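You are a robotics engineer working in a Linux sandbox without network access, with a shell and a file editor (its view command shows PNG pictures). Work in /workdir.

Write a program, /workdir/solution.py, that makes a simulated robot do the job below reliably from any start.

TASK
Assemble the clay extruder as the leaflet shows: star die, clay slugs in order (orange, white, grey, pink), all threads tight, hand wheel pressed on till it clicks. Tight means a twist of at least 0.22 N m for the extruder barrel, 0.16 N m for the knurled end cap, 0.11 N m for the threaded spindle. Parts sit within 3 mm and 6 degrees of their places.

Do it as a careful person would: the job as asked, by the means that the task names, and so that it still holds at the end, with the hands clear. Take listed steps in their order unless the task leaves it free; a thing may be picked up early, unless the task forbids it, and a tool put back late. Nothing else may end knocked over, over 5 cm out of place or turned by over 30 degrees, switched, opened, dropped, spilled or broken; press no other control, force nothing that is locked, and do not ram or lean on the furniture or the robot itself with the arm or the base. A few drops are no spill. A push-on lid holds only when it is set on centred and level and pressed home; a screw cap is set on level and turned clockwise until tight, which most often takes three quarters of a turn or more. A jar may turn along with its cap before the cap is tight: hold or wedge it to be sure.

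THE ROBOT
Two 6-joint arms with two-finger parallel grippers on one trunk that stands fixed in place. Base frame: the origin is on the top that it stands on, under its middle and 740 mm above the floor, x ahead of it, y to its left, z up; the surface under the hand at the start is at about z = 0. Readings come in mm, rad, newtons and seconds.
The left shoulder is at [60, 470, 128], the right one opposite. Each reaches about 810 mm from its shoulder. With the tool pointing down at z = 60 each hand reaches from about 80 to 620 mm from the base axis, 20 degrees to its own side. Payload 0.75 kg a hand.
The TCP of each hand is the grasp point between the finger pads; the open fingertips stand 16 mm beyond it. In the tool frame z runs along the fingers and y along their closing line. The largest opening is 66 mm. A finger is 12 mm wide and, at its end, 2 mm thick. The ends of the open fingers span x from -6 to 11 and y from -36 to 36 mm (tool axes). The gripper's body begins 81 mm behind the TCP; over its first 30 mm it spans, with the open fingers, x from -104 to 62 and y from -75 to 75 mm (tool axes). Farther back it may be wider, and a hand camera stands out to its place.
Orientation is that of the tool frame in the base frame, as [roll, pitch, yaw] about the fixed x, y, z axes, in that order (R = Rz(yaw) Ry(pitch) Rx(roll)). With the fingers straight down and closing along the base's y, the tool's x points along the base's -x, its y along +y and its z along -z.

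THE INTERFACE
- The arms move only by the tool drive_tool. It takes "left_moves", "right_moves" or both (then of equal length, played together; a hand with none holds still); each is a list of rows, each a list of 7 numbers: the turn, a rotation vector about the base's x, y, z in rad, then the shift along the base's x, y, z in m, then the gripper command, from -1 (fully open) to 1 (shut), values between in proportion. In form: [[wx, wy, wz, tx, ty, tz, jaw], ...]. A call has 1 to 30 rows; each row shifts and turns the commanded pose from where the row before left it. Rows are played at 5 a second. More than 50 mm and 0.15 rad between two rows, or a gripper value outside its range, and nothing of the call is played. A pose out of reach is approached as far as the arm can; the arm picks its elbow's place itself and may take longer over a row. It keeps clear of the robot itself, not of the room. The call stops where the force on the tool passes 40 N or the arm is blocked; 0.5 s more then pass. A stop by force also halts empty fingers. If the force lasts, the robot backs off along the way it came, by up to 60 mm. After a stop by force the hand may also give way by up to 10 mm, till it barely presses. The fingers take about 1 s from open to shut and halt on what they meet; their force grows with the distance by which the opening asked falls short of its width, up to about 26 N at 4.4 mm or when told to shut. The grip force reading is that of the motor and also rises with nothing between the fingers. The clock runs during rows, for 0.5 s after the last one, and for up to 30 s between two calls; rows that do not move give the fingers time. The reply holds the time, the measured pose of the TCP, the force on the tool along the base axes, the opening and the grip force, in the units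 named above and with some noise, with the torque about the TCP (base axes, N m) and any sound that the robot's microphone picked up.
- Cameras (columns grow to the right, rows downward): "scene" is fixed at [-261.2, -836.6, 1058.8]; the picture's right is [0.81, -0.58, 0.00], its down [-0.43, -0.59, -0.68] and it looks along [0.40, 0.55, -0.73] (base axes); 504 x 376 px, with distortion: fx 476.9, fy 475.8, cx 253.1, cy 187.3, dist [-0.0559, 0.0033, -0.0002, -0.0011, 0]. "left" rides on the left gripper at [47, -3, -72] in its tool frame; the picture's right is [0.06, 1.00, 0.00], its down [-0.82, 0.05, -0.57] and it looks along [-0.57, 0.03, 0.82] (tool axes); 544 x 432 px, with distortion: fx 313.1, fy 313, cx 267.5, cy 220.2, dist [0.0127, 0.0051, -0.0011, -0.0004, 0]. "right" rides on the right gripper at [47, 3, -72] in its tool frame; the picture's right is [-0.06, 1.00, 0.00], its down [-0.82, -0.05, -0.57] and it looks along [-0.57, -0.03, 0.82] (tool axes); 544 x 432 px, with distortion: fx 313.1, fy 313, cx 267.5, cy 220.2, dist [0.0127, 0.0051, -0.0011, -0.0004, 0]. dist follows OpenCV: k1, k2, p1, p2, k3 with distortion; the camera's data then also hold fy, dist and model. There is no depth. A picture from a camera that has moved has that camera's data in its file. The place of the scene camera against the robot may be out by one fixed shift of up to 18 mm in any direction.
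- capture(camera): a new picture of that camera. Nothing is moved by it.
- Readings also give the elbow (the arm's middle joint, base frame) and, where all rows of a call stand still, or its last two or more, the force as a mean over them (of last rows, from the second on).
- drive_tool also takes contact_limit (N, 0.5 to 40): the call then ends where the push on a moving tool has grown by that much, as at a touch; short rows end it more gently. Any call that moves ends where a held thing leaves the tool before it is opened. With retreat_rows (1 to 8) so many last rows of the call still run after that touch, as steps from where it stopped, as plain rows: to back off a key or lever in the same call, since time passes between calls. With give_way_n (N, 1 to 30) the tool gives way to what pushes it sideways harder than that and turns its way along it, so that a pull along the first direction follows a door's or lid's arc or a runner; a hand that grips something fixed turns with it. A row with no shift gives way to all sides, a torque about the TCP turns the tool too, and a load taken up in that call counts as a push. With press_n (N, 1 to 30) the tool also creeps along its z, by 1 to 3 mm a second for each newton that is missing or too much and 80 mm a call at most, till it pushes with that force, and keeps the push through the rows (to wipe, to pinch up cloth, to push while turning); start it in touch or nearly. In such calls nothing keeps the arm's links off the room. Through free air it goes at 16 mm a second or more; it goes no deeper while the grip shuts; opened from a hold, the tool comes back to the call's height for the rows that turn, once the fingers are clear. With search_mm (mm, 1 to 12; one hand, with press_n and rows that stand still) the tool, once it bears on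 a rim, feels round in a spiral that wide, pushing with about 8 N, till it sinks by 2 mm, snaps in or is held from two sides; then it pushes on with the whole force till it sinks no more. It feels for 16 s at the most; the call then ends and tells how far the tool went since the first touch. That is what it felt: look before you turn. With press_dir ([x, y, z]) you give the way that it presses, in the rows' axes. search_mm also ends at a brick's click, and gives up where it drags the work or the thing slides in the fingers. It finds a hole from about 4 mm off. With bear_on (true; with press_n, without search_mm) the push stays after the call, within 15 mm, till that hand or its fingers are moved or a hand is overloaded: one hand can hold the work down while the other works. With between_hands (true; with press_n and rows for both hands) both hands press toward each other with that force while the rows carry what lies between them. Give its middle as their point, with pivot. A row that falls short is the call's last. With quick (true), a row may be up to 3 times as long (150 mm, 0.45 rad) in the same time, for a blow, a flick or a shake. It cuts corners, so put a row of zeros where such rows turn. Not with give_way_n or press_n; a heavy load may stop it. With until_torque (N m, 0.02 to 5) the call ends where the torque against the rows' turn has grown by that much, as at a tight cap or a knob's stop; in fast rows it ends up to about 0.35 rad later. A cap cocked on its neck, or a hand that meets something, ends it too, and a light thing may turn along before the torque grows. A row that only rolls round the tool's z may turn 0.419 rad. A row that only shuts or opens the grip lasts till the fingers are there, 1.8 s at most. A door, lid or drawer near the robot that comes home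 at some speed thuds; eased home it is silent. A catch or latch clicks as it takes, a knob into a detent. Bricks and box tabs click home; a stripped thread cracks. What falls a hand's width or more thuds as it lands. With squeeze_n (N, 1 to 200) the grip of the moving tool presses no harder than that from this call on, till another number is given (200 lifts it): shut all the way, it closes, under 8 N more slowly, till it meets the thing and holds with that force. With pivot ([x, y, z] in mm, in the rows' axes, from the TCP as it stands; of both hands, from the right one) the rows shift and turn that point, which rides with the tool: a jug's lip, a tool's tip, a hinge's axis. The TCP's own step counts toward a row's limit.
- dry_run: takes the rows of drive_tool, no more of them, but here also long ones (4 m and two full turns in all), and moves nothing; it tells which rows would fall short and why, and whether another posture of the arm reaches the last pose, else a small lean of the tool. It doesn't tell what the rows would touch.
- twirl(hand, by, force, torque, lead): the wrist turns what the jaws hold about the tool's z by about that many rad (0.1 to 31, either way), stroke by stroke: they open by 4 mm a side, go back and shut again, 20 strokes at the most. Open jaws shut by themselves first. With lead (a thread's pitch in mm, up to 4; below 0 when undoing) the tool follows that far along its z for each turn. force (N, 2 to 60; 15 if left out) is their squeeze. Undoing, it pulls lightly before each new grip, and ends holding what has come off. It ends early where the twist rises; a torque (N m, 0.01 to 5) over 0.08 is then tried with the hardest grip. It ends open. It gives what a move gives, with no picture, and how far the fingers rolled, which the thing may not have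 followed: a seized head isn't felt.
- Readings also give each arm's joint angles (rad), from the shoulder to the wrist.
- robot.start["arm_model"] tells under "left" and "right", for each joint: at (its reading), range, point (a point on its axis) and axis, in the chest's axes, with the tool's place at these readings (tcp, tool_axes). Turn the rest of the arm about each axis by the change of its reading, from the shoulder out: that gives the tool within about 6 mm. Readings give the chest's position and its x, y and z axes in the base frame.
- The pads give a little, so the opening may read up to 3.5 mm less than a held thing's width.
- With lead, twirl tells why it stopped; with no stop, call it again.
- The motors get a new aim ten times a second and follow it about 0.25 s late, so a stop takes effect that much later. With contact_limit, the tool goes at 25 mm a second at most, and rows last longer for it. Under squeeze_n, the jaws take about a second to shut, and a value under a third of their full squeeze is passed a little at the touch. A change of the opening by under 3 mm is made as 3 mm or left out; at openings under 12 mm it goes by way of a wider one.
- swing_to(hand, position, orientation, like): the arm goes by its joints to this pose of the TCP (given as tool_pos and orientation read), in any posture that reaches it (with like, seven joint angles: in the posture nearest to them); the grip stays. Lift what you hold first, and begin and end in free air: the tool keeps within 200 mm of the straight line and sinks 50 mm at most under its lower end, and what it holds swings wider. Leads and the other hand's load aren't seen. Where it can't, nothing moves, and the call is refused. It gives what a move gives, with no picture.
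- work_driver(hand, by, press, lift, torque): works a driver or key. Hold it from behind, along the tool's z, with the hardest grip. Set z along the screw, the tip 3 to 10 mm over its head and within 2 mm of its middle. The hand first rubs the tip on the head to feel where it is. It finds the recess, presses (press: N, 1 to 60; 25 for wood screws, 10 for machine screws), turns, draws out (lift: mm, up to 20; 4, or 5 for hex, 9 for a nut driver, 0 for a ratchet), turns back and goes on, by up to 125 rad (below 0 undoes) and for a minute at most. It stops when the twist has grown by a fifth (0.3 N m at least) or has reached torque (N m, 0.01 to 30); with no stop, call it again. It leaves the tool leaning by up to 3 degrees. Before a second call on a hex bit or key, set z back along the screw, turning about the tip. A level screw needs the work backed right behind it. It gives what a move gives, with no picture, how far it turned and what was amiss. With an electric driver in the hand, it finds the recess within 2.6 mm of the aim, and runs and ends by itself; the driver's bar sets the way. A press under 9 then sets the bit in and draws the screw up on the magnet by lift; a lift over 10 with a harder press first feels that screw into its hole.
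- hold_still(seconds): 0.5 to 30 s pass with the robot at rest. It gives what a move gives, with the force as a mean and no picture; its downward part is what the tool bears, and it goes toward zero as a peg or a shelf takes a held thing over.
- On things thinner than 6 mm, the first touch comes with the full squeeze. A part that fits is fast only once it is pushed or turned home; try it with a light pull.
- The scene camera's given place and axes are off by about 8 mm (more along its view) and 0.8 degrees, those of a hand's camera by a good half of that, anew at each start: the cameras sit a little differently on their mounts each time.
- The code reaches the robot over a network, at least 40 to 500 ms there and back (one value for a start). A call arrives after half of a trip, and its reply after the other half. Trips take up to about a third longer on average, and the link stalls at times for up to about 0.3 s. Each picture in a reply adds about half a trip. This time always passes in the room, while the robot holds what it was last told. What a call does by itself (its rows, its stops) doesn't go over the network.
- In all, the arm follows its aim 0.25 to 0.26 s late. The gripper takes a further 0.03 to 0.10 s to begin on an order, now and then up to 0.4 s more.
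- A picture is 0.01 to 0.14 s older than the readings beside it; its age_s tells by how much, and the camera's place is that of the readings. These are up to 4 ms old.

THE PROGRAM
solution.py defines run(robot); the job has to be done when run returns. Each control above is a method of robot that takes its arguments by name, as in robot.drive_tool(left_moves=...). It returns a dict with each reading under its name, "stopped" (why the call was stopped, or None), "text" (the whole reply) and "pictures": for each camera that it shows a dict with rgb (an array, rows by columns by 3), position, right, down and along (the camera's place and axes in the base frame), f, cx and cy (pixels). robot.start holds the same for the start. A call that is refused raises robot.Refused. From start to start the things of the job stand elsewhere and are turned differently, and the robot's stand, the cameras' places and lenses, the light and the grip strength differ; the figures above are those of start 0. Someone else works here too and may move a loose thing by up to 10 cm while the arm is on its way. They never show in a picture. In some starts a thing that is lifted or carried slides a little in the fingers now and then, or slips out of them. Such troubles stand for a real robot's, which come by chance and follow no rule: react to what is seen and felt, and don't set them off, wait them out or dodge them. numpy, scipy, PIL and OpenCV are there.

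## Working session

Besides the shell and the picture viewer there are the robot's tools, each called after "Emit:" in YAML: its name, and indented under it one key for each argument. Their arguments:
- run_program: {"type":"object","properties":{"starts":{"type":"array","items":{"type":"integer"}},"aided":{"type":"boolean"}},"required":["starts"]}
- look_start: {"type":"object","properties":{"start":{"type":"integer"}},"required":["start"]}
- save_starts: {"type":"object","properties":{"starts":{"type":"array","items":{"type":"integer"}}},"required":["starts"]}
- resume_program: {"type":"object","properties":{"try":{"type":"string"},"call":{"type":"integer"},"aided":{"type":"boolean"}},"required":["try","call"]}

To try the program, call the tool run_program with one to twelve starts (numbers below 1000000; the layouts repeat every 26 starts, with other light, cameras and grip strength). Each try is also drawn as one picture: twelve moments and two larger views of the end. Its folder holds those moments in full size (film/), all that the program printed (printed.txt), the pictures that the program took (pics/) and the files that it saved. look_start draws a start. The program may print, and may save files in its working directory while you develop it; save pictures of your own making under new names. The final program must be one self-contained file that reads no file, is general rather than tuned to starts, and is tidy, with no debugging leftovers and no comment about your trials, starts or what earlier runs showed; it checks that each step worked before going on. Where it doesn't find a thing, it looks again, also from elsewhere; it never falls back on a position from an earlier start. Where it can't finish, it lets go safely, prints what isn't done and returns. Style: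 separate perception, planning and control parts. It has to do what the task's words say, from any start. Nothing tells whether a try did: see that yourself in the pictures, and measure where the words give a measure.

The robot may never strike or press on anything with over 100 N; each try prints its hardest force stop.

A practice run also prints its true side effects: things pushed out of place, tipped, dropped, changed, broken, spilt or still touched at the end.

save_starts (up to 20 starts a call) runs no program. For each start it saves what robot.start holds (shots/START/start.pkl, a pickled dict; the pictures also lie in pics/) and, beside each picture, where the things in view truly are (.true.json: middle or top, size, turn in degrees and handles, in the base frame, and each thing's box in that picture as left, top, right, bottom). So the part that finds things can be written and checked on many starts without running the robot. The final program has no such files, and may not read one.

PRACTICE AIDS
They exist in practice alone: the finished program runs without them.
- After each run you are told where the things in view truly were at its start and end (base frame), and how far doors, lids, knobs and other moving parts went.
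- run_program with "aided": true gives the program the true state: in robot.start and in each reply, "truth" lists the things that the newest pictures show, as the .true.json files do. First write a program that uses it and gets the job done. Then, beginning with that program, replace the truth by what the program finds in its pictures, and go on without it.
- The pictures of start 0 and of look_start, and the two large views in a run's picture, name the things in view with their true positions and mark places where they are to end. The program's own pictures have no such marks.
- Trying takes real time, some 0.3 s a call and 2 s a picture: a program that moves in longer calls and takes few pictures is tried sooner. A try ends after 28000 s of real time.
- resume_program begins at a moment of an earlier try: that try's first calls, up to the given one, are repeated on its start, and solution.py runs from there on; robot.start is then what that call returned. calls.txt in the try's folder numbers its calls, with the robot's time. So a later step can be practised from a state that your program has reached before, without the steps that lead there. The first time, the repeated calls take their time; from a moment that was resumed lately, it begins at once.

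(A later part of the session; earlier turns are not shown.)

```bash
cd /workdir/dev; cat src/80_job.py; cat src/55_measure.py; cat src/30_things.py
```

```text
# ======================================================================================
# Control: finding, taking and setting down
# ======================================================================================

# Where each hand looks at the table from: azimuth, radius, height, turn and lean.
SURVEY = [(0, 300, 250, 30, -15), (20, 300, 250, -30, -15), (20, 360, 250, 60, -30), (40, 420, 250, 60, -15),
          (40, 470, 250, 60, 0), (70, 300, 250, 30, -15), (70, 240, 250, 0, -15), (60, 360, 250, -60, -30)]


class Handling:
    """Both arms at work among the things on the table."""

    def __init__(self, robot):
        self.robot = robot  #DEV
        self.arms = {side: Arm(robot, side) for side in SIDES}
        self.fitter = self.arms["right"]
        self.scene = Scene()
        self.surveys = 0
        self.just_found = None  # a thing that was looked for from close by and not touched since

    @property
    def kins(self):
        return [arm.kin for arm in self.arms.values()]

    def arm_of(self, kin):
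        return next(arm for arm in self.arms.values() if arm.kin is kin)

    @staticmethod
    def spheres(arm):
        hand = hand_spheres(max(arm.opening, (1 - arm.jaw) * FULL_OPENING / 2))
        return np.vstack([hand, load_spheres(arm.load, arm.held)]) if arm.load else hand

    def route(self, arm, T, rest):
        for _ in range(3):
            arm.follow(plan_route(self.scene, arm.kin, arm.joints, arm.posture(T), self.spheres(arm)), rest=rest)
            if np.linalg.norm((arm.tool - T)[:3, 3]) < 25:
                return
            L('  SHORT', P(T), rd(arm))  #DEV
        raise Trouble(f"the {arm.side} hand does not get to where it is sent")

    def park(self, arm):
        T = arm.kin.around_shoulder(-5 * DEG, 260, 270)
        if np.linalg.norm(arm.tool[:3, 3] - T[:3, 3]) > 40:
            self.route(arm, T, 0)

    def travel(self, arm, T, rest=2):
        """Takes a hand through free air to a pose, with the other one out of the way."""
        for other in self.arms.values():
            if other is not arm:
                self.park(other)
        self.route(arm, T, rest)

    def views_from(self, arm, poses):
        arm.set_jaw(FULL_OPENING)
        views = []
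        for T in poses:
            if arm.kin.reaches(T) and min(self.scene.room(arm.kin, arm.posture(T), self.spheres(arm))) > 15:
                self.travel(arm, T)
                views.append(arm.look())
        return views

    def survey(self):
        """Pictures of the whole table, from other places each time."""
        swing = (0, 10, -10)[self.surveys % 3]
        self.surveys += 1
        return [view for arm in self.arms.values() for view in self.views_from(arm, [
            arm.kin.around_shoulder((azimuth + swing) * DEG, radius, height, (turn - 2 * swing) * DEG, lean * DEG)
            for azimuth, radius, height, turn, lean in SURVEY])]

    def get_bearings(self):
        """Calibrates the arms and finds all the things."""
        scene = self.scene = Scene()
        for arm in self.arms.values():
            arm.kin.forget_calibration()
        views = self.survey()
        keep_views(self, views, 'survey')  #DEV
        scene.poses["board"] = find_board(calibrate(views), views)
        leaflet = find_leaflet(views)
        if leaflet is not None:
            scene.poses["leaflet"] = leaflet
        self.look_for(scene.loose(), views)
        self.fitter = min(self.arms.values(), key=lambda arm: arm.kin.bearing(scene.middle("block"))[1])

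    def look_for(self, names, views):
        """Finds things in some views; for those that are missing it looks over the table again."""
        scene = self.scene
        for surveys_left in (2, 1, 0):
            find_things(scene, views, names)
            report(self, names)  #DEV
            if len(views) > 5:
                scene.clutter = find_clutter(scene, views)
            names = [name for name in names if name not in scene.poses and name != "square die"]
            if not names or not surveys_left:
                break
            if len(views) > 5:
                scene.ruled_out = []
            views = self.survey()
            keep_views(self, views, 'again')  #DEV
        if set(names) - set(PARTS):
            raise Trouble(f"the {' and the '.join(names)} cannot be seen")

    def look_near(self, name):
        """Looks for a thing about the place where it was last seen."""
        point = self.scene.middle(name)
        arm = min(self.arms.values(), key=lambda a: a.kin.bearing(point)[1])
        views = self.views_from(arm, list(outlooks(self.scene, arm.kin, point)))
        keep_views(self, views, 'near')  #DEV
        self.look_for([name], views)
        self.just_found = name

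    def close_look(self, arm, name, T):
        """A thing's pose as the hand sees it from just before it; None if it was elsewhere and had to be found anew."""
        view = arm.look()
        seen, quality = refine(self.scene, name, T, [view], 4)
        L('hover', name, arm.side, P(arm.tool), 'seen', P(seen), 'moved', (seen - T)[:3, 3], 'q %.2f' % quality, tr(self, name))  #DEV
        show(view, [(SHAPES[name], seen)], 'hover_' + name)  #DEV
        trusted, self.just_found = self.just_found == name, None
        if quality > 0.3:
            return seen
        if trusted and quality > 0.12:
            return T
        if trusted:
            self.scene.ruled_out.append((name, self.scene.middle(name)))
        self.look_near(name)
        return None

    def pick(self, name, grasp):
        """Takes a part and lifts it clear; False if it does not lie as the grasp was planned."""
        arm, scene, part = self.arm_of(grasp.kin), self.scene, PARTS[name]
        arm.set_jaw(grasp.opening)
        self.travel(arm, backed_off(grasp.tool, HOVER))
        planned = grasp.tool @ grasp.held
        T = self.close_look(arm, name, planned)
        if T is None:
            return False
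        scene.poses[name] = T = pose(T[:3, 3], turn_onto(planned[:3, 2], T[:3, 2]) @ planned[:3, :3])
        tool = T @ inverse(grasp.held)
        if np.linalg.norm((tool - grasp.tool)[:3, 3]) > 7 or angle_between(tool[:3, 2], grasp.tool[:3, 2]) > 8 * DEG:
            return False
        arm.glide(backed_off(tool, 12))
        arm.settle(tool, within=1.0)
        held = inverse(arm.tool) @ T
        arm.grip(0, squeeze_n=part.squeeze)
        L('  gripped', arm.opening, arm.reply[arm.side + '_grasp_force'], 'held', P(held), tr(self, name))  #DEV
        if abs(arm.opening + 0.8 - width_in_pads(name, held)) > 3:
            if arm.opening < 5:
                scene.ruled_out.append((name, scene.middle(name)))
            raise Trouble(f"the fingers closed to {arm.opening:.0f} mm, which is not the width of the {name}")
        view = self.lift(arm, name, held)
        if name == "holder":
            arm.held = inverse(view.tool) @ turn_to_corners(view.tool @ arm.held, [view])
            L('  hex yaw %.1f' % (np.degrees(yaw_of(arm.carried)) % 60), tr(self, name))  #DEV
        return True

    def lift(self, arm, name, held):
        """Lifts a gripped part clear, and returns a view of it in the fingers."""
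        rise = 75 if stands_in_block(self.scene, name) else 45
        arm.load, arm.held = name, held
        self.scene.remove(name)
        arm.glide(shifted(arm.tool, rise * UP), rest=1)
        return self.check_hold(arm)

    @staticmethod
    def check_hold(arm):
        """Measures how the part sits in the fingers, and returns the view."""
        view = arm.look()
        arm.held, support = fit_held(arm.load, arm.held, view)
        L('  in hand', P(arm.held), arm.held[:3, 2], '%.2f' % support, 'opening', arm.opening, 'at', P(arm.carried), tr(arm, arm.load))  #DEV
        show(view, [(SHAPES[arm.load], view.tool @ arm.held)], 'held_' + arm.load)  #DEV
        return view

    def release(self, arm, back=35):
        name, arm.load = arm.load, None
        self.scene.poses[name] = arm.tool @ arm.held
        arm.grip(opening_for(name))
        if back:
            arm.glide(backed_off(arm.tool, back))

    def aim(self, arm, base, turns):
        """Looks at a base from beside it: the pose, in one of some turns, that stands the held part on it."""
        scene, name = self.scene, arm.load
        place = plan_release(scene, arm.kin, name, arm.held, [pose(scene.top(base), R) for R in turns], [base])
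        if place is None:
            raise Trouble(f"the hand cannot bring the {name} to the {base}")
        self.travel(arm, plan_side_look(scene, arm.kin, place @ inverse(arm.held), self.spheres(arm)))
        view = self.check_hold(arm)
        load = [(SHAPES[name], view.tool @ arm.held)]
        T, support = fit_mounted(scene, base, view, (3, 3, 1, 0, 0, 2 * (base not in PARTS)), load)
        L('  aim', base, P(T), 'moved', (T - scene.poses[base])[:3, 3], '%.2f' % support, tr(self, base))  #DEV
        show(view, load + [(SHAPES[base], T)], 'aim_' + name)  #DEV
        if support < 0.2:
            raise Trouble(f"the {base} is not where it was")
        scene.move(base, T)
        return pose(apply(T, height_of(base) * UP), place[:3, :3])

    def lower(self, arm, place, height):
        """Brings the held part to some height over a place, with a last look at its hold on the way."""
        arm.glide(shifted(place, 12 * UP) @ inverse(arm.held), rest=1)
        self.check_hold(arm)
        arm.settle(shifted(place, height * UP) @ inverse(arm.held), way=UP)
        L('  lowered', rd(arm))  #DEV

    def set_down(self, arm, attitudes=("standing", "lying", "as held")):
        """Puts the held part where the fitting arm can go on with it, in the first attitude that can be done."""
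        scene, name = self.scene, arm.load
        for attitude in attitudes:
            place = plan_place(scene, arm.kin, name, arm.held, self.fitter.kin, attitude)
            if place is not None:
                break
        else:
            raise Trouble(f"there is no free place to set the {name} down")
        L('set down', name, attitude, P(place), P(place @ inverse(arm.held)))  #DEV
        if name == "spindle" and attitude == "standing":
            self.lower(arm, self.aim(arm, "block", [place[:3, :3]]), 3)
            arm.press(3)
            L('  pressed', P(arm.carried), rd(arm))  #DEV
            if arm.carried[2, 3] > place[2, 3] + 8:
                raise Trouble("the spindle does not go into the block")
            place = pose([*scene.poses["block"][:2, 3], place[2, 3]], place[:3, :3])
        else:
            self.travel(arm, shifted(place, 30 * UP) @ inverse(arm.held))
            self.check_hold(arm)
            arm.glide(shifted(place, 10 * UP) @ inverse(arm.held))
            arm.settle(shifted(place, 0.7 * UP) @ inverse(arm.held), within=2.0, way=UP)
            place = shifted(place, (arm.carried - place)[:3, 3] * [1, 1, 0])
        self.release(arm)
        scene.poses[name] = place

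    def relay(self, name):
        """Moves a part to a better place."""
        grasp = plan_relay(self.scene, self.kins, self.fitter.kin, name)
        L('relay', name, 'tool', P(grasp.tool), 'held', P(grasp.held), grasp.opening)  #DEV
        if self.pick(name, grasp):
            self.set_down(self.arm_of(grasp.kin))

    def fetch(self, name):
        """Gets a part into the fitting hand, held squarely from above."""
        for _ in range(8):
            if name not in self.scene.poses:
                raise Trouble(f"the {name} cannot be seen")
            grasp = ready_grasp(self.scene, self.fitter.kin, name)
            if grasp is None:
                self.relay(name)
            elif self.pick(name, grasp):
                if held_squarely(name, self.fitter.held):
                    return
                self.set_down(self.fitter)
        raise Trouble(f"the {name} could not be taken squarely")

    def let_go(self, attitudes=("standing", "lying", "as held")):
        """Sets down what is held and takes the hands clear."""
        for arm in sorted(self.arms.values(), key=lambda arm: arm.tool[2, 3]):
            if not arm.load:
                arm.grip(max(arm.opening + 16, 30) if arm.opening > 5 else 0)
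            if min(self.scene.room(arm.kin, arm.joints, self.spheres(arm))) < 15:
                arm.glide(shifted(arm.tool, 55 * UP), rest=1)
            if arm.load:
                self.check_hold(arm)
                self.set_down(arm, attitudes)
            self.park(arm)
# ======================================================================================
# Perception: measuring from close by
# ======================================================================================


def turn_to_corners(T, views):
    """The holder's pose with its x axis on a corner of the hexagon, whose tips shine beside the tube."""
    shine = np.zeros(60)
    for view in views:
        points = apply(T, ring(22.6, 16, 360))
        uv = view.project(points)
        facing = (unit(view.eye - points) * unit(points - apply(T, [0, 0, 16]))).sum(1) > 0.05
        white = sample(view.smooth, uv).min(1)
        peaks = (white - np.maximum(np.roll(white, 12), np.roll(white, -12))) * facing * view.shows(uv)
        shine += np.maximum(peaks, 0).reshape(6, 60).sum(0)
    shine = sum(np.roll(shine, k) * (5 - abs(k)) for k in range(-4, 5))
    L('  shine', shine.max(), np.median(shine), shine.argmax())  #DEV
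    return T @ pose(R=rot_z(shine.argmax() * DEG))


def fit_mounted(scene, name, view, spread, others=()):
    """Fits the stand, the block or a part of the extruder about its known pose."""
    others = [*others, *((SHAPES[n], scene.poses[n]) for n in ("stand", *scene.assembled) if n != name)]
    return fit_shape(SHAPES[name], scene.poses[name], [view], spread, others)


def height_in_tube(scene, name, view):
    """How far above its seat a part lies in its tube, by the size of the dark gap about it; None if it isn't seen.

    A slug's own face is in shade, but the wall next to it mirrors its colour.
    """
    logs, radius = np.log(view.smooth.max(2) + 10), SHAPES[name][0].high[0]
    offsets = np.array(list(itertools.product(*[np.arange(-3, 3.1, 0.5)] * 2, np.arange(-24, 20.1))))
    faces = apply(scene.seat(name), height_of(name) * UP) + offsets[:, None]
    lit, gap = (sample(logs, view.project(faces + ring(radius + step, 0, 24)))
                for step in ((0.1, -1.4) if name in SLUGS else (-2.0, -0.3)))
    clarity = np.tanh(1.5 * (lit - gap)).mean(1)
    L('  in tube', name, offsets[clarity.argmax()], '%.2f' % clarity.max())  #DEV
    return offsets[clarity.argmax(), 2] if clarity.max() > 0.4 else None


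def fit_held(name, held, view):
    """A held part's pose in the tool frame and how well it fits; it may have slid since it was last seen."""
    pads = view.tool @ pose([PAD_X, 0, 8])
    near, far = (fit_shape(SHAPES[name], view.tool @ held, [view], spread, about=pads)
                 for spread in ((2, 0.5, 1, 2, 2, 2), (4, 0.5, 5, 2, 10, 2)))
    L('    fits %.2f %.2f' % (near[1], far[1]), P(inverse(view.tool) @ far[0]))  #DEV
    T, support = far if far[1] > near[1] + 0.08 else near
    return inverse(view.tool) @ T, support


# ======================================================================================
# Models: the things (each stands on its own z = 0, with its axis along z)
# ======================================================================================

BOARD = np.array([330.0, 880.0, 9.0])
SLUGS = ("orange slug", "white slug", "grey slug", "pink slug")
SHAPES = {
    "board": [box((-165, 165), (-440, 440), (0, 9))],
    "leaflet": [Solid([(x, y, z) for x, z in ((0, 0), (195, 0), (195, 265)) for y in (-210, 210)])],
    "block": [box((-40, 40), (-40, 40), (0, 45), rims=[ring(5.3, 45)])],
    "stand": [box((-69.3, 69.3), (-59, 59), (0, 10)),
              Solid(np.vstack([ring(32, 10), ring(32, 44)]), rims=[ring(23.7, 44, 6) @ rot_z(30 * DEG)])],
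    "holder": [turned([(22, 16.8), (22, 34), (21.2, 35)], rims=[(19, 35)])],
    **dict.fromkeys(("star die", "square die"), [turned([(16, 0), (17, 1), (17, 8), (16, 9)], rims=[(16, 0), (16, 9)])]),
    "barrel": [turned([(16.55, 0), (17.1, 2.5), (17.1, 92.5), (16.55, 95)], rims=[(15.3, 0), (15.3, 95)],
                      bands=[(17.1, 10.7), (17.1, 84.3)])],
    **dict.fromkeys(SLUGS, [turned([(12.45, 0), (14.2, 4), (14.7, 8), (14.2, 12), (12.45, 16)])]),
    "piston": [turned([(13.6, 0), (14, 1.3), (14, 16.7), (13, 18)])],
    "cap": [turned([(22.3, 0), (22.3, 21.5), (21.3, 23)], rims=[(6.6, 23)])],
    "spindle": [turned([(3.5, 0), (4.8, 2), (4.8, 82)]), turned([(13, 82), (14, 83), (14, 95), (13, 96)], rims=[(13, 96)]),
                turned([(4.7, 96), (4.7, 107), (3.8, 108)], rims=[(3.8, 108)])],
    "wheel": [turned([(27, 0), (27, 13.2), (22, 17), (5, 19)])],
}
BARREL_MOUTHS = [cylinder(15.3, 0, 1)], [cylinder(15.3, 94, 95)]
BALANCE = {"barrel": 47.5, "spindle": 71.0}  # where the long parts have their centres of mass


def height_of(name):
    return max(solid.high[2] for solid in SHAPES[name])


def upended(name, T):
    """The pose of a thing in the same place with its ends swapped."""
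    return T @ pose([0, 0, height_of(name)], rot_y(np.pi))


@dataclass(frozen=True)
class Part:
    """Where a part goes and how it is handled."""
    base: str  # what it goes in or on
    seat: float  # how high its foot ends over the stand's
    width: float  # between the pads
    height: float
    tips: float  # how high the fingertips stay when it is taken from above
    squeeze: float
    side_holds: tuple  # heights on its axis at which it can be taken from the side
    either_way_up: bool = False


@dataclass(frozen=True)
class Thread:
    travel: float  # from where the part first rests to its seat
    pitch: float
    tight: float  # the twist that it must take, in N m
    firm: float  # a twist that it takes only at the very end of its thread


# In the leaflet's order.
PARTS = {
    "holder": Part("stand", 28, 44, 35, 21, 20, (25,)),
    "star die": Part("holder", 45, 34, 9, 2.5, 15, (4.5, 6.5), True),
    "barrel": Part("holder", 54, 34, 95, 70, 26, (60, 50, 70), True),
    **{name: Part("barrel", 54 + 16 * i, 27, 16, 4.5, 4, (8.5,), True) for i, name in enumerate(SLUGS)},
    "piston": Part("barrel", 118, 28, 18, 7, 15, (9,)),
    "cap": Part("barrel", 139, 44.5, 23, 7, 20, (12,)),
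    "spindle": Part("cap", 137, 28, 108, 80, 26, (89, 62, 50, 36)),
    "wheel": Part("spindle", 233, 54, 19, 3, 26, (8,)),
}
THREADS = {"barrel": Thread(6.5, 2, 0.22, 0.36), "cap": Thread(6, 2, 0.16, 0.34), "spindle": Thread(20, 5, 0.11, 0.22)}
SHAFT = 9.6  # the width of the spindle below its collar
BLOCK_FLOOR = 5.0  # how high the spindle's foot stands in the block
```

```bash
cd /workdir/dev; cat src/60_plan.py
```

```text
# ======================================================================================
# Planning: room to move
# ======================================================================================

HOVER = 55.0  # the hand looks at a thing from so far back along its approach
MOST_LEAN = 58 * DEG
POST = [cylinder(53, 0, 72), cylinder(36, 72, 132), Solid(np.vstack([ring(25, 120), ring(25, 580) - [170, 0, 0]]))]
ARM_FOOT = [Solid(np.vstack([ring(110, 0, 8), ring(110, 15, 8)]) @ rot_z(np.pi / 8)), cylinder(70, 15, 75), cylinder(60, 75, 170)]


@lru_cache
def hand_spheres(opening):
    """Spheres (x, y, z, radius) that cover the fingers, gripper and camera, in the tool frame."""
    spheres = []
    for back in (0, 7, 15, 25, 37, 50, 65, 80):
        for x, y in itertools.product((-1.5 - 0.37 * back, PAD_X, 9 + 0.19 * back), (0.1 * back, 2 + 0.46 * back)):
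            spheres += [(x, side * (opening / 2 + y), FINGERTIP - back, 0) for side in (1, -1)]
    spheres += itertools.product(np.linspace(-97, 55, 9), np.linspace(-68, 68, 8), (-88, -108), [11])
    spheres += [(50, -12, -80, 24), (50, 12, -80, 24), (0, 0, -140, 55), (0, 0, -190, 45)]
    return np.array(spheres, float)


def load_spheres(name, held):
    """Points about a held part, in the tool frame."""
    part = PARTS[name]
    points = np.vstack([ring(part.width / 2, z, 8) for z in np.linspace(0, part.height, 2 + int(part.height / 25))])
    return np.c_[apply(held, points), np.zeros(len(points))]


class Scene:
    """Where the things are believed to be, and what else stands on the table."""

    def __init__(self):
        self.poses = {}
        self.clutter = np.zeros((0, 3))  # points on things that are no part of the job
        self.assembled = {}  # the parts that are on the stand, and how far above their seats
        self.reserved = np.zeros((0, 3))  # x, y and radius of discs where nothing is to be set down
        self.ruled_out = []  # names and places where the fingers found nothing
        self.ends_known = set()  # parts with like ends, of which it has turned out which is the foot
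        self.quality = {}  #DEV

    def middle(self, name):
        return apply(self.poses[name], [0, 0, height_of(name) / 2])

    def top(self, name):
        return apply(self.poses[name], [0, 0, height_of(name)])

    def seat(self, name):
        return shifted(self.poses["stand"], PARTS[name].seat * UP)

    def mount(self, name, above=0.0):
        """Notes that a part is on the stand, so far above its seat."""
        self.assembled[name] = above
        self.poses[name] = shifted(self.seat(name), above * UP)

    def remove(self, name):
        """Notes that a part has left its place, and tells where that was."""
        self.assembled.pop(name, None)
        return self.poses.pop(name)

    def move(self, name, T):
        """Notes a thing's new pose; the whole extruder goes with any of its parts."""
        if name in self.assembled:
            name, T = "stand", shifted(self.poses["stand"], (T - self.poses[name])[:3, 3] * [1, 1, 0])
        self.poses[name] = T
        for part, above in self.assembled.items():
            self.mount(part, above)

    def loose(self):
        return [name for name in TINTS if name not in self.assembled]

    def inside_board(self, point):
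        """How far a point lies inside the board's outline."""
        return float((BOARD[:2] / 2 - np.abs(apply(inverse(self.poses["board"]), point)[..., :2])).min())

    def off_board(self, point):
        """The level direction that leads over the board's nearest edge."""
        local = apply(inverse(self.poses["board"]), point)[:2]
        axis = (BOARD[:2] / 2 - np.abs(local)).argmin()
        return self.poses["board"][:3, axis] * np.sign(local[axis])

    def level(self, point, name=None):
        """The height at which a thing rests over a point."""
        for under in ("stand", "block") if name in PARTS else ():
            top = SHAPES[under][0].high
            if under in self.poses and np.all(np.abs(apply(inverse(self.poses[under]), point)[:2]) < top[:2]):
                return self.poses[under][2, 3] + top[2]
        return BOARD[2] if self.inside_board(point) > 0 else 0.0

    def bodies(self, ignore=()):
        things = [(SHAPES[name], T) for name, T in self.poses.items() if name not in (*ignore, "board")]
        return things + [(POST, pose())] + [(ARM_FOOT, pose([60, y, 0])) for y in (-470, 470)]

    def gaps(self, spheres, ignore=()):
        """The least distance of some spheres from the things, and from the table or board."""
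        centres, radii = spheres[:, :3], spheres[:, 3]
        to_things = 50.0
        for shape, T in self.bodies(ignore):
            local = (centres - T[:3, 3]) @ T[:3, :3]
            for solid in shape:
                near = np.maximum(solid.low - local, local - solid.high).max(1) - radii < to_things
                if near.any():
                    to_things = min(to_things, (solid.distance(local[near]) - radii[near]).min())
        low = centres[:, 2] - radii < 100
        if len(self.clutter) and low.any():
            to_things = min(to_things, (cdist(centres[low], self.clutter).min(1) - radii[low]).min())
        heights = centres[:, 2]
        if "board" in self.poses:
            heights = np.minimum(heights, SHAPES["board"][0].distance(apply(inverse(self.poses["board"]), centres)))
        return to_things, (heights - radii).min()

    def room(self, kin, q, spheres, ignore=()):
        """Gaps of an arm in some posture, with spheres that ride on its tool."""
        elbow, wrist, tool = kin.chain(q)
        forearm = np.c_[np.linspace(wrist, elbow, 8), np.full(8, 38.0)]
        return self.gaps(np.vstack([np.c_[apply(tool, spheres[:, :3]), spheres[:, 3]], forearm]), ignore)


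def backed_off(T, distance):
    return shifted(T, -distance * T[:3, 2])


def raised(q, angle):
    """A posture with the arm swung up about the shoulder and the hand kept as it points."""
    return q + angle * np.array([0, -1, 0, 0, np.cos(q[3]), 0])


def plan_route(scene, kin, start, goal, spheres):
    """Postures that lead from start to goal through free air, with more room the farther from both."""
    def margin(q):
        return min(scene.room(kin, q, spheres))

    def free(path, wanted):
        for a, b in zip([start, *path], path):
            for q in np.linspace(a, b, 2 + int(np.abs(b - a) @ [500, 500, 400, 150, 200, 60] / 22))[1:]:
                here = kin.tool(q)[:3, 3]
                needed = min(wanted, *(gap - 1 + wanted * np.linalg.norm(here - end) / 120 for end, gap in ends))
                if kin.ease(q) < min(0.0, kin.ease(start), kin.ease(goal)) - 0.04 or margin(q) < needed:
                    return False
        return True

    def hub(q, radius, height):
        return kin.joints(kin.around_shoulder(q[0], radius, height))

    ends = [(kin.tool(q)[:3, 3], margin(q)) for q in (start, goal)]
    if ends[1][1] < 0:
        raise Trouble("there is no room for the hand where it has to go")
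    lifts = sorted(itertools.product((0, 0.1, 0.22, 0.36), repeat=2), key=sum)
    paths = [[raised(start, a), raised(goal, b), goal] for a, b in lifts]
    for (radius, height), (a, b) in itertools.product(((260, 280), (200, 330), (300, 370)), lifts[::3]):
        paths.append([raised(start, a), hub(start, radius, height), hub(goal, radius, height), raised(goal, b), goal])
    for wanted, path in itertools.product((22, 8), paths):
        if free(path, wanted):
            return path
    raise Trouble("no free way was found for the hand")


def outlooks(scene, kin, point, distance=290.0):
    """Up to three tool poses from which a hand's camera sees a point and what lies about it."""
    sight = kin.mount[:3, 3] + distance * unit(np.array([-0.4, 0, 1]))
    spheres = hand_spheres(FULL_OPENING)
    for turn in (0, 50, -50):
        for lean in (-15, 0, 15, 30):
            R = pointing_down(kin.bearing(point)[0] + turn * DEG, lean * DEG)
            T = pose(point - R @ sight, R)
            if kin.reaches(T) and min(scene.room(kin, kin.joints(T), spheres)) > 15:
                yield T
                break


# ======================================================================================
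# Planning: grasps and places
# ======================================================================================

SPINS = np.arange(0, 360, 15) * DEG


@dataclass
class Grasp:
    kin: Kinematics
    tool: np.ndarray  # in the base frame
    held: np.ndarray  # the part in the tool frame
    opening: float


def opening_for(name):
    return min(PARTS[name].width + 16, FULL_OPENING)


def hold_from_above(name, x=PAD_X / 2):
    return pose([x, 0, FINGERTIP + PARTS[name].tips], rot_y(np.pi))


def held_squarely(name, held):
    miss = np.abs(held - hold_from_above(name))[:3, 3]
    return angle_between(held[:3, 2], -UP) < 6 * DEG and miss[0] < 4.5 and miss[2] < 3


def width_in_pads(name, held):
    return SHAFT if name == "spindle" and apply(inverse(held), 8 * UP)[2] < 72 else PARTS[name].width


@cache
def holds(name):
    """Ways to hold a part: its pose in the tool frame and how poor the hold is."""
    ways = [(hold_from_above(name), 0.0)]
    for slant in np.array([12, 22, 32, 45, 55, 65, 78, 90, 125, 135, 145]) * DEG:
        for way, (rank, height), depth in itertools.product((1, -1), enumerate(PARTS[name].side_holds), (5, 10, 13)):
            held = pose([PAD_X, 0, depth], rot_y(np.pi + way * slant)) @ pose([0, 0, -height])
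            hand = apply(inverse(held), hand_spheres(width_in_pads(name, held))[:, :3])
            if name != "spindle" or height > 72 or SHAPES[name][1].distance(hand).min() > 5:
                ways.append((held, 0.3 * rank + 0.1 * (depth - 5)))
    return ways


def lean_of(tool):
    return angle_between(tool[:3, 2], -UP)


def strain(kin, q):
    """How awkward a posture is."""
    return 0.25 * abs(q[5]) + 0.4 * abs(q[3]) + 3 * max(0.0, 0.25 - kin.ease(q))


def least_gap(scene, kin, tool, spheres, ignore, back):
    """The least gap while the hand comes in along a line, or None where that cannot be done."""
    least = 50.0
    for share in (0, 0.35, 1):
        q = kin.joints(shifted(tool, share * back))
        if kin.ease(q) <= 0:
            return None
        to_things, to_table = scene.room(kin, q, spheres, ignore)
        if to_things < 3 or to_table < 1.5:
            return None
        least = min(least, to_things)
    return least


def find_grasps(scene, kins, name, ways):
    """Yields the grasps with which these arms can take a part in some of its holds, the best first."""
    part, queue = PARTS[name], []
    ends = [scene.poses[name]]
    if part.either_way_up and name not in scene.ends_known and not on_end(ends[0]):
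        ends.append(upended(name, ends[0]))
    spun_ends = [T @ pose(R=rot_z(spin * DEG)) for T in ends for spin in range(0, 360, 12)]
    for held, poor in ways:
        for tool in np.array(spun_ends) @ inverse(held):
            for kin in kins if lean_of(tool) < MOST_LEAN else ():
                q = kin.joints(tool)
                for spare in (24, 12) if kin.ease(q) > 0 else ():
                    opening = min(width_in_pads(name, held) + spare, FULL_OPENING)
                    cost = poor + lean_of(tool) + 3 * abs(tool[2, 1]) + strain(kin, q) + 0.05 * (24 - spare)
                    heapq.heappush(queue, (cost, len(queue), False, Grasp(kin, tool, held, opening)))
    while queue:
        cost, number, checked, grasp = heapq.heappop(queue)
        if checked:
            yield grasp
            continue
        gap = least_gap(scene, grasp.kin, grasp.tool, hand_spheres(grasp.opening), [name], -HOVER * grasp.tool[:3, 2])
        if gap is not None:
            heapq.heappush(queue, (cost + 0.15 * max(0.0, 12 - gap), number, True, grasp))


def stands_in_block(scene, name):
    return "block" in scene.poses and np.linalg.norm(scene.poses[name][:3, 3] - scene.poses["block"][:3, 3]) < 15


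def ready_grasp(scene, kin, name):
    """A grasp with which an arm can take a part straight to the extruder; None if there is none."""
    if tilt_of(scene.poses[name]) > 6 * DEG:
        return None
    return next(find_grasps(scene, [kin], name, [(hold_from_above(name), 0.0)]), None)


def plan_release(scene, kin, name, held, places, ignore=(), rise=30.0):
    """Of some places for a held part, the one that the hand gets to best; None if there is none."""
    spheres = hand_spheres(opening_for(name))
    options = [(place, place @ inverse(held), kin.joints(place @ inverse(held))) for place in places]
    for place, tool, _ in sorted((o for o in options if kin.ease(o[2]) > 0), key=lambda o: strain(kin, o[2])):
        if all(least_gap(scene, kin, tool, spheres, [name, *ignore], back) for back in (rise * UP, -35 * tool[:3, 2])):
            return place
    return None


def at_rest(name, held, attitude):
    """A held part "standing", "lying" or "as held" on the ground at the origin, with the hand as upright as can be."""
    R = pointing_down(0) @ held[:3, :3]
    lying = unit(R[:, 2] * [1, 1, 0]) + 0.11 * UP * (name == "spindle")
    axis = {"standing": UP, "lying": lying, "as held": R[:, 2]}[attitude]
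    T = pose(R=turn_onto(R[:, 2], axis) @ R) @ pose([0, 0, -height_of(name) / 2])
    lowest = min(apply(T, solid.corners)[:, 2].min() for solid in SHAPES[name])
    return shifted(T, -min(lowest, T[2, 3]) * UP)


def free_spots(scene, name, radius, kins):
    """Level places on the board or table with room for a part, the handiest for these arms first."""
    spots = []
    for x, y in itertools.product(np.arange(110, 480, 20.0), np.arange(-440, 450, 20.0)):
        point = np.array([x, y, scene.level([x, y, 0])])
        far = [kin.bearing(point)[1] for kin in kins]
        if max(far) < 600 and abs(scene.inside_board(point)) > radius + 14:
            gap = min([scene.gaps(np.array([[x, y, point[2] + 8, radius]]), [name])[0],
                       *(np.linalg.norm(scene.reserved[:, :2] - point[:2], axis=1) - scene.reserved[:, 2] - radius)])
            if gap > 16:
                cost = sum(max(0.0, r - 470) + max(0.0, 300 - r) + 0.05 * r for r in far)
                spots.append((cost + 2 * max(0.0, 45 - gap) + max(0.0, 190 - x) + max(0.0, abs(y) - 330), len(spots), point))
    return [point for *_, point in sorted(spots)]


def plan_place(scene, kin, name, held, fitter, attitude):
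    """Where an arm can set a held part down so that the fitting arm can go on with it; None if nowhere."""
    part, rest = PARTS[name], at_rest(name, held, attitude)
    tool, spheres = rest @ inverse(held), hand_spheres(opening_for(name))
    drop = max(0.0, 1.6 - (apply(tool, spheres[:, :3])[:, 2] - spheres[:, 3]).min())
    if lean_of(tool) > MOST_LEAN or (drop > 2.5 and attitude != "as held"):
        return None
    if attitude == "standing" and name == "spindle":
        foot, in_view = apply(scene.poses["block"], BLOCK_FLOOR * UP), held[0, 3] < 15
        return plan_release(scene, kin, name, held, [pose(foot, rot_z(s)) @ rest for s in SPINS if in_view], rise=70.0)
    radius = part.width / 2 if attitude == "standing" else max(part.width, part.height) / 2
    for point in free_spots(scene, name, radius, (kin, fitter))[:25]:
        places = [pose(point + drop * UP, rot_z(spin)) @ rest for spin in SPINS]
        if attitude == "lying":  # a part that lies with its foot away from the shoulder is the easiest to stand up
            places = [T for T in places if angle_between(T[:3, 2], (fitter.shoulder - point) * [1, 1, 0]) < 50 * DEG]
        place = plan_release(scene, kin, name, held, places)
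        stood = [pose(point, rot_z(spin)) for spin in SPINS]
        if place is not None and (attitude != "standing" or
                                  plan_release(scene, fitter, name, hold_from_above(name), stood, rise=HOVER) is not None):
            return place
    return None


def plan_relay(scene, kins, fitter, name):
    """A grasp by which a part can be stood up for the fitting arm, or else be laid down for it."""
    for attitude in ("standing", "lying"):
        ways = [way for way in holds(name) if lean_of(at_rest(name, way[0], attitude) @ inverse(way[0])) < MOST_LEAN]
        tried = set()
        for grasp in find_grasps(scene, kins, name, ways):
            key = grasp.kin.mirror, grasp.held.tobytes()
            if key not in tried:
                tried.add(key)
                if plan_place(scene, grasp.kin, name, grasp.held, fitter, attitude) is not None:
                    return grasp
    raise Trouble(f"no hand can take the {name} where it lies")


def plan_side_look(scene, kin, tool, spheres):
    """A tool pose above and beside this one, from where the camera sees past what is held."""
    for rise, aside in ((25, 45), (25, -45), (45, 45), (45, -45)):
        T = shifted(tool, rise * UP + tool[:3, :3] @ [-5, aside, 0])
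        if kin.ease(kin.joints(T)) > -0.05 and min(scene.room(kin, kin.joints(T), spheres)) > 10:
            return T
    raise Trouble("there is no room to look at where the part goes")


def plan_peek(scene, kin, point, spheres):
    """A tool pose whose camera looks straight down into an opening."""
    for height, turn in itertools.product((95, 120), (0, 60, -60, 110, -110)):
        R = pointing_down(kin.bearing(point)[0] + turn * DEG, -20 * DEG)
        T = pose(point + height * UP - R @ kin.mount[:3, 3], R)
        if kin.reaches(T) and min(scene.room(kin, kin.joints(T), spheres)) > 8:
            return T
    raise Trouble("there is no room to look into the extruder")


# ======================================================================================
# Planning: the stand's place
# ======================================================================================

BUILD_REACH = 450.0  # up to here from its shoulder, an arm gets upright over the whole extruder
BLOCK_ROOM = 135.0  # the hand needs so much between extruder and block
POCKET_PLAY = 12.0  # shut fingers go so far in the stand's pocket before they push


def can_build(scene, kin, point, margin=0.0):
    return (280 + margin < kin.bearing(point)[1] < BUILD_REACH - margin and point[0] > 200
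            and np.linalg.norm(point[:2] - scene.poses["block"][:2, 3]) > BLOCK_ROOM + margin)


def plan_slide(scene, kin):
    """Where to slide the stand so that an arm can build on it, and the parts that are in the way."""
    stand = scene.poses["stand"]
    plate = apply(stand, SHAPES["stand"][0].corners[::2])
    outlines = {name: apply(T, np.vstack([solid.edges[::3, :3] for solid in SHAPES[name]]))
                for name, T in scene.poses.items() if name not in ("stand", "board", *scene.assembled)}
    outlines["clutter"] = np.vstack([scene.clutter, ring(55, 0)])
    options = []
    for x, y in itertools.product(np.arange(200, 480, 10.0), np.arange(-440, 450, 10.0)):
        goal = np.array([x, y, stand[2, 3]])
        there = plate + goal - stand[:3, 3]
        if can_build(scene, kin, goal, 15) and scene.inside_board(there) > -5:
            sides = ConvexHull(np.vstack([plate, there])[:, :2]).equations
            gaps = {name: (points[:, :2] @ sides[:, :2].T + sides[:, 2]).max(1).min() for name, points in outlines.items()}
            in_way = [name for name in PARTS if gaps.get(name, np.inf) < 15]
            fixed = min(gap for name, gap in gaps.items() if name not in PARTS)
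            cost = (len(in_way) + np.linalg.norm(goal - stand[:3, 3]) / 200 + max(0.0, kin.bearing(goal)[1] - 400) / 50
                    + max(0.0, 30 - fixed) / 10 + max(0.0, 10 - scene.inside_board(there)) / 10)
            if fixed > 10:
                options.append((cost, len(options), goal, sorted(in_way, key=gaps.get, reverse=True)))
    if not options:
        raise Trouble("there is no place within reach that the stand can be slid to")
    return min(options)[2:]


def plan_push(scene, kins, goal):
    """An arm, its pose with shut fingers in the stand's pocket, and how far it can push towards a goal."""
    start = scene.top("stand")
    way = (goal - start) * [1, 1, 0]
    spheres, best = hand_spheres(0), (0.0, None, None)
    for lean, turn, kin in itertools.product((0, 10, 20), (180, 0, 150, -150, 30, -30, 60, -60), kins):
        first = backed_off(pose(start - 13 * UP, pointing_down(math.atan2(way[1], way[0]) + turn * DEG, lean * DEG)), FINGERTIP)
        share = 0.0
        if least_gap(scene, kin, first, spheres, ["stand"], HOVER * UP):
            while share < 1 and least_gap(scene, kin, shifted(first, (share + 0.125) * way + 25 * unit(way)),
                                          spheres, ["stand"], HOVER * UP):
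                share += 0.125
        if share > best[0]:
            best = share, kin, first
    share, kin, first = best
    if kin is None:
        raise Trouble("no hand gets to the stand")
    return kin, first, share * way
```

```bash
cd /workdir/dev; cat src/70_arm.py; cat data.py; ls ../ ; ls ../runs 2>/dev/null | tail
```

```text
# ======================================================================================
# Control: one arm
# ======================================================================================

# How far a joint's aim must lead it, at least, before friction lets it go.
DEAD_BAND = np.array([0.21, 0.40, 0.26, 0.075, 0.075, 0.2]) * DEG
# How far the joints hang below their aims under the arm's weight.
SAG = np.array([0, 0.75, 0.4, 0, 0, 0]) * DEG


class Arm:
    """Moves one arm in calibrated coordinates and makes up for its joints' friction."""

    def __init__(self, robot, side):
        self.robot, self.side = robot, side
        self.kin = Kinematics(side, robot.start)
        self.jaw = -1.0
        self.load, self.held = None, None  # the name of what it holds, and its pose in the tool frame
        self.lead = np.zeros(6)  # where each joint's aim lies within its dead band
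        self.take(robot.start)

    def take(self, reply):
        self.reply = reply
        R = Rotation.from_euler("xyz", reply[self.side + "_orientation"]).as_matrix()
        read = np.delete(reply[self.side + "_joint angles"], 2)
        from_pose = self.kin.joints(pose(reply[self.side + "_tool_pos"], R))
        agree = from_pose is not None and np.abs(from_pose - read).max() < 0.02
        self.read_joints = from_pose if agree else read

    @property
    def joints(self):
        return self.read_joints + self.kin.offsets

    @property
    def tool(self):
        return self.kin.tool(self.joints)

    @property
    def carried(self):
        """The pose of the held part."""
        return self.tool @ self.held

    @property
    def opening(self):
        return self.reply[self.side + "_gripper_width"]

    @property
    def twist(self):
        """The torque that holds against a clockwise turn."""
        return self.reply[self.side + "_moment"][2]

    def send(self, rows, **options):
        """Plays rows; tells whether a stop that was asked for ended them."""
        rows = [[*map(float, row), float(self.jaw)] for row in rows]
        self.take(self.robot.drive_tool(**{self.side + "_moves": rows}, **options))
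        if self.load and (self.opening < width_in_pads(self.load, self.held) / 2 or "left the tool" in str(self.reply["stopped"])):
            name, self.load = self.load, None
            raise Trouble(f"the {name} slipped out of the {self.side} hand")
        if self.reply["stopped"] and not {"until_torque", "contact_limit"} & set(options):
            raise Trouble(self.reply["stopped"])
        return bool(self.reply["stopped"])

    def still(self, count=1, **options):
        return self.send(np.zeros((count, 6)), **options)

    def set_jaw(self, opening):
        self.jaw = 1 - 2 * min(opening, FULL_OPENING) / FULL_OPENING

    def grip(self, opening, **options):
        self.set_jaw(opening)
        self.still(2, **options)

    def play(self, moves, rest=0, **options):
        """Plays a row for each joint move (all counted from here), then rest rows that stand still."""
        moves = np.vstack([np.zeros(6), moves])
        poses = [self.kin.tool(q) for q in self.read_joints + self.lead - SAG + moves]
        rows = []
        for a, b, step in zip(poses, poses[1:], np.diff(moves, axis=0)):
            turn, shift = vec_rot(b[:3, :3] @ a[:3, :3].T), (b[:3, 3] - a[:3, 3]) / 1000
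            parts = 1 + int(max(np.linalg.norm(turn) / (0.149 if step[:5].any() else 0.41), np.linalg.norm(shift) / 0.049))
            rows += [np.r_[turn, shift] / parts] * parts
            self.lead = np.clip(self.lead + step, -DEAD_BAND, DEAD_BAND)
        rows += [np.zeros(6)] * rest
        return any(self.send(rows[i:i + 30], **options) for i in range(0, len(rows), 30))

    def follow(self, path, pace=45.0, rest=0, **options):
        """Runs along a list of postures, starting and ending gently; pace is mm a row."""
        corners = np.array([self.joints, *path])
        dense = [corners[0]]
        for a, b in zip(corners, corners[1:]):
            dense.extend(np.linspace(a, b, 2 + int(np.abs(b - a).max() / 0.03))[1:])
        poses = np.array([self.kin.tool(q) for q in dense])
        shifts = np.linalg.norm(np.diff(poses[:, :3, 3], axis=0), axis=1)
        turns = np.linalg.norm(vec_rot(poses[1:, :3, :3] @ poses[:-1, :3, :3].transpose(0, 2, 1)), axis=1)
        effort = np.r_[0, np.cumsum(np.maximum(shifts / pace, turns / 0.135) + 1e-9)]
        steps = np.arange(int(effort[-1]) + 3)
        speeds = np.minimum(1, 0.45 * (1 + np.minimum(steps, steps[::-1])))
        marks = np.cumsum(speeds) / speeds.sum() * effort[-1]
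        moves = np.array([np.interp(marks, effort, q) for q in np.transpose(dense)]).T - corners[0]
        lead, leads = self.lead, []
        for step in np.diff(moves, axis=0, prepend=0):
            lead = np.clip(lead + step * 6, -DEAD_BAND, DEAD_BAND)
            leads.append(lead - self.lead)
        return self.play(moves + leads, rest, **options)

    def posture(self, T):
        q = self.kin.joints(T)
        if q is None or self.kin.to_limits(q) < 0:
            raise Trouble(f"the {self.side} arm cannot reach {np.round(T[:3, 3])}")
        return q

    def glide(self, T, pace=20.0, **options):
        """Moves in a straight line."""
        return self.follow([self.posture(step) for step in between(self.tool, T, 15.0)], pace, **options)

    def settle(self, T, within=0.5, way=None):
        """Brings the TCP, or the foot of what is held, to its place in T, from behind or from a given way.

        Joints that slide slowly stop where they should, so each try is a short stroke of them all.
        """
        goal, point = self.posture(T), self.held[:3, 3] if self.load else np.zeros(3)
        stroke = self.posture(backed_off(T, 8) if way is None else shifted(T, 8 * way)) - goal
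        way = np.where(stroke < 0, -1, 1)
        stroke = way * np.maximum(np.abs(stroke), 3 * DEAD_BAND + 0.5 * DEG)
        misses = []
        for slack in within + 0.15 * np.arange(8):
            end = goal - self.joints - way * DEAD_BAND - self.lead
            self.play([(end + stroke) / 2, *np.linspace(end + stroke, end, 10)], rest=1)
            miss = apply(T, point) - apply(self.tool, point)
            L('    settle', self.side, len(misses), miss, np.degrees(goal - self.joints), -way)  #DEV
            if np.hypot(*miss[:2]) < slack and abs(miss[2]) < 0.6 + slack:
                break
            misses.append(np.linalg.norm(miss))
            if len(misses) > 2 and min(misses[-2:]) > 4:
                raise Trouble(f"something holds the {self.side} hand {misses[-1]:.0f} mm off its place")

    def roll(self, to, step=0.4, rest=1, **options):
        """Rolls the wrist alone to an angle. The other joints slip to their aims meanwhile."""
        by = to - self.joints[5]
        stopped = self.play(np.linspace(0, [0, 0, 0, 0, 0, by], 2 + int(abs(by) / step))[1:], rest, **options)
        if abs(by) > 2:
            self.lead[:5] = 0
        return stopped

    def turn(self, by, step, rest=1, **options):
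        """Turns what is held clockwise about the upright through its foot."""
        angles = np.linspace(0, -by, 2 + int(abs(by) / step))[1:]
        return self.play([self.posture(spun(self.tool, a, self.carried[:3, 3])) - self.joints for a in angles], rest, **options)

    def press(self, force, most=45.0):
        """Lets what is held sink under a light push until it rests, or has gone so far."""
        start = height = self.tool[2, 3]
        for _ in range(8):
            self.still(8, press_n=force, press_dir=[0, 0, -1])
            height, before = self.tool[2, 3], height
            if before - height < 1 or start - height > most:
                break

    def look(self):
        picture = self.robot.capture(camera=self.side)["pictures"][self.side]
        return View(picture, self.kin, self.read_joints, self.opening)
import sys,os,pickle,time,glob; sys.path.insert(0,'/workdir/dev')
from lib import *
np.set_printoptions(precision=2,suppress=True,linewidth=200)
def mk(c,d): o=c.__new__(c); o.__dict__.update(d); return o
def dec(pic):
    pic=dict(pic)
    if pic['rgb'].ndim<3: pic['rgb']=cv2.imdecode(pic['rgb'],1)
    return pic
def lv(f):
    """label, view, items, truth"""
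    if not f.startswith('/'): f=glob.glob('/workdir/runs/'+f+'*.pkl')[0]
    label,pic,kd,q,o,items,truth=pickle.load(open(f,'rb'))
    return label,View(dec(pic),mk(Kinematics,kd),q,o),items,truth
def lw(f):
    """views, kins, scene, truth; a first survey gets calibrated (cached)"""
    if not f.startswith('/'): f=glob.glob('/workdir/runs/'+f+'*.pkl')[0]
    start,out,kd,sd,truth=pickle.load(open(f,'rb')); kins={s:mk(Kinematics,d) for s,d in kd.items()}
    views=[View(dec(p),kins[s],q,o) for s,p,q,o in out]; sc=Scene(); sc.__dict__.update(sd)
    if f.endswith('survey.pkl'):
        c=f[:-4]+'.cal'
        if not os.path.exists(c):
            pts=calibrate(views); pickle.dump(({s:(k.offsets,k.mount) for s,k in kins.items()},pts),open(c,'wb'))
        cal,pts=pickle.load(open(c,'rb'))
        for s,k in kins.items(): k.offsets,k.mount=cal[s]
        for v in views: v.place()
        sc.specks=pts
    return views,kins,sc,truth
def crop(v,c,half=40,size=300,draw=None,text=None):
    uv=v.project(np.array(c,float)); s=size/2/(half*v.focal[0]/np.linalg.norm(v.eye-c))
    M=np.array([[-s,0,size/2+s*uv[0]],[0,-s,size/2+s*uv[1]]])
    im=cv2.warpAffine(v.rgb[...,::-1],M,(size,size),flags=cv2.INTER_CUBIC)
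    if draw is not None:
        for p in draw: cv2.circle(im,tuple(np.round((M@[*p,1])*16).astype(int)),12,(0,0,255),-1,cv2.LINE_AA,4)
    if text: cv2.putText(im,text,(3,13),0,0.45,(0,255,255),1)
    return im
def sheet(ims,cols,out='/workdir/out/a.png'):
    while len(ims)%cols: ims.append(ims[0]*0)
    cv2.imwrite(out,np.vstack([np.hstack(ims[i:i+cols]) for i in range(0,len(ims),cols)]))
def name_of(label): return label.split('_',1)[1].replace('_',' ')
def lck(path):
    n,d,truth=pickle.load(open('/workdir/runs/'+path+'.ck','rb'))
    sc=Scene(); sc.__dict__.update(d['scene']); kins={s:mk(Kinematics,a['kin']) for s,a in d['arms'].items()}
    return sc,kins,truth
dev
out
pics
runs
shots
solution.py
start0
039_start8
039_start9
040_start13
040_start15
040_start16
040_start18
040_start20
040_start21
040_start3
040_start8
```

```bash
cd /workdir/runs/040_start8; ls | head -80; grep -v "^    settle\|^    fits" log.txt | grep -n "" | sed -n '/CHECKPOINT.*holder/,$p' | cut -c1-230 | head -70
```

```text
calls.txt
film
film.png
log.txt
pics
printed.txt
raw.txt
s01.ck
s02.ck
s03.ck
s04.ck
solution.py
v002_hover_barrel.pkl
v003_held_barrel.pkl
v004_held_barrel.pkl
v006_hover_stand.pkl
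v008_hover_holder.pkl
v009_held_holder.pkl
v010_held_holder.pkl
v011_hover_holder.pkl
v012_held_holder.pkl
v013_held_holder.pkl
v014_aim_holder.pkl
v015_held_holder.pkl
v016_gauge_holder.pkl
v017_hover_star_die.pkl
v018_held_star_die.pkl
v019_held_star_die.pkl
v020_aim_star_die.pkl
v021_held_star_die.pkl
v022_peek_star_die.pkl
v023_hover_barrel.pkl
v024_held_barrel.pkl
v025_held_barrel.pkl
v026_hover_barrel.pkl
v027_held_barrel.pkl
v028_held_barrel.pkl
v029_aim_barrel.pkl
v030_held_barrel.pkl
v031_held_barrel.pkl
v032_held_barrel.pkl
v034_hover_barrel.pkl
v035_held_barrel.pkl
v036_held_barrel.pkl
v037_aim_barrel.pkl
v038_held_barrel.pkl
v039_gauge_barrel.pkl
v043_gauge_barrel.pkl
v047_gauge_barrel.pkl
v051_gauge_barrel.pkl
v055_gauge_barrel.pkl
v059_gauge_barrel.pkl
v063_gauge_barrel.pkl
w001_survey.pkl
w005_recover.pkl
w007_near.pkl
w033_recover.pkl
w040_recover.pkl
w041_again.pkl
w042_again.pkl
w044_recover.pkl
w045_again.pkl
w046_again.pkl
w048_recover.pkl
w049_again.pkl
w050_again.pkl
w052_recover.pkl
w053_again.pkl
w054_again.pkl
w056_recover.pkl
w057_again.pkl
w058_again.pkl
w060_recover.pkl
w061_again.pkl
w062_again.pkl
```

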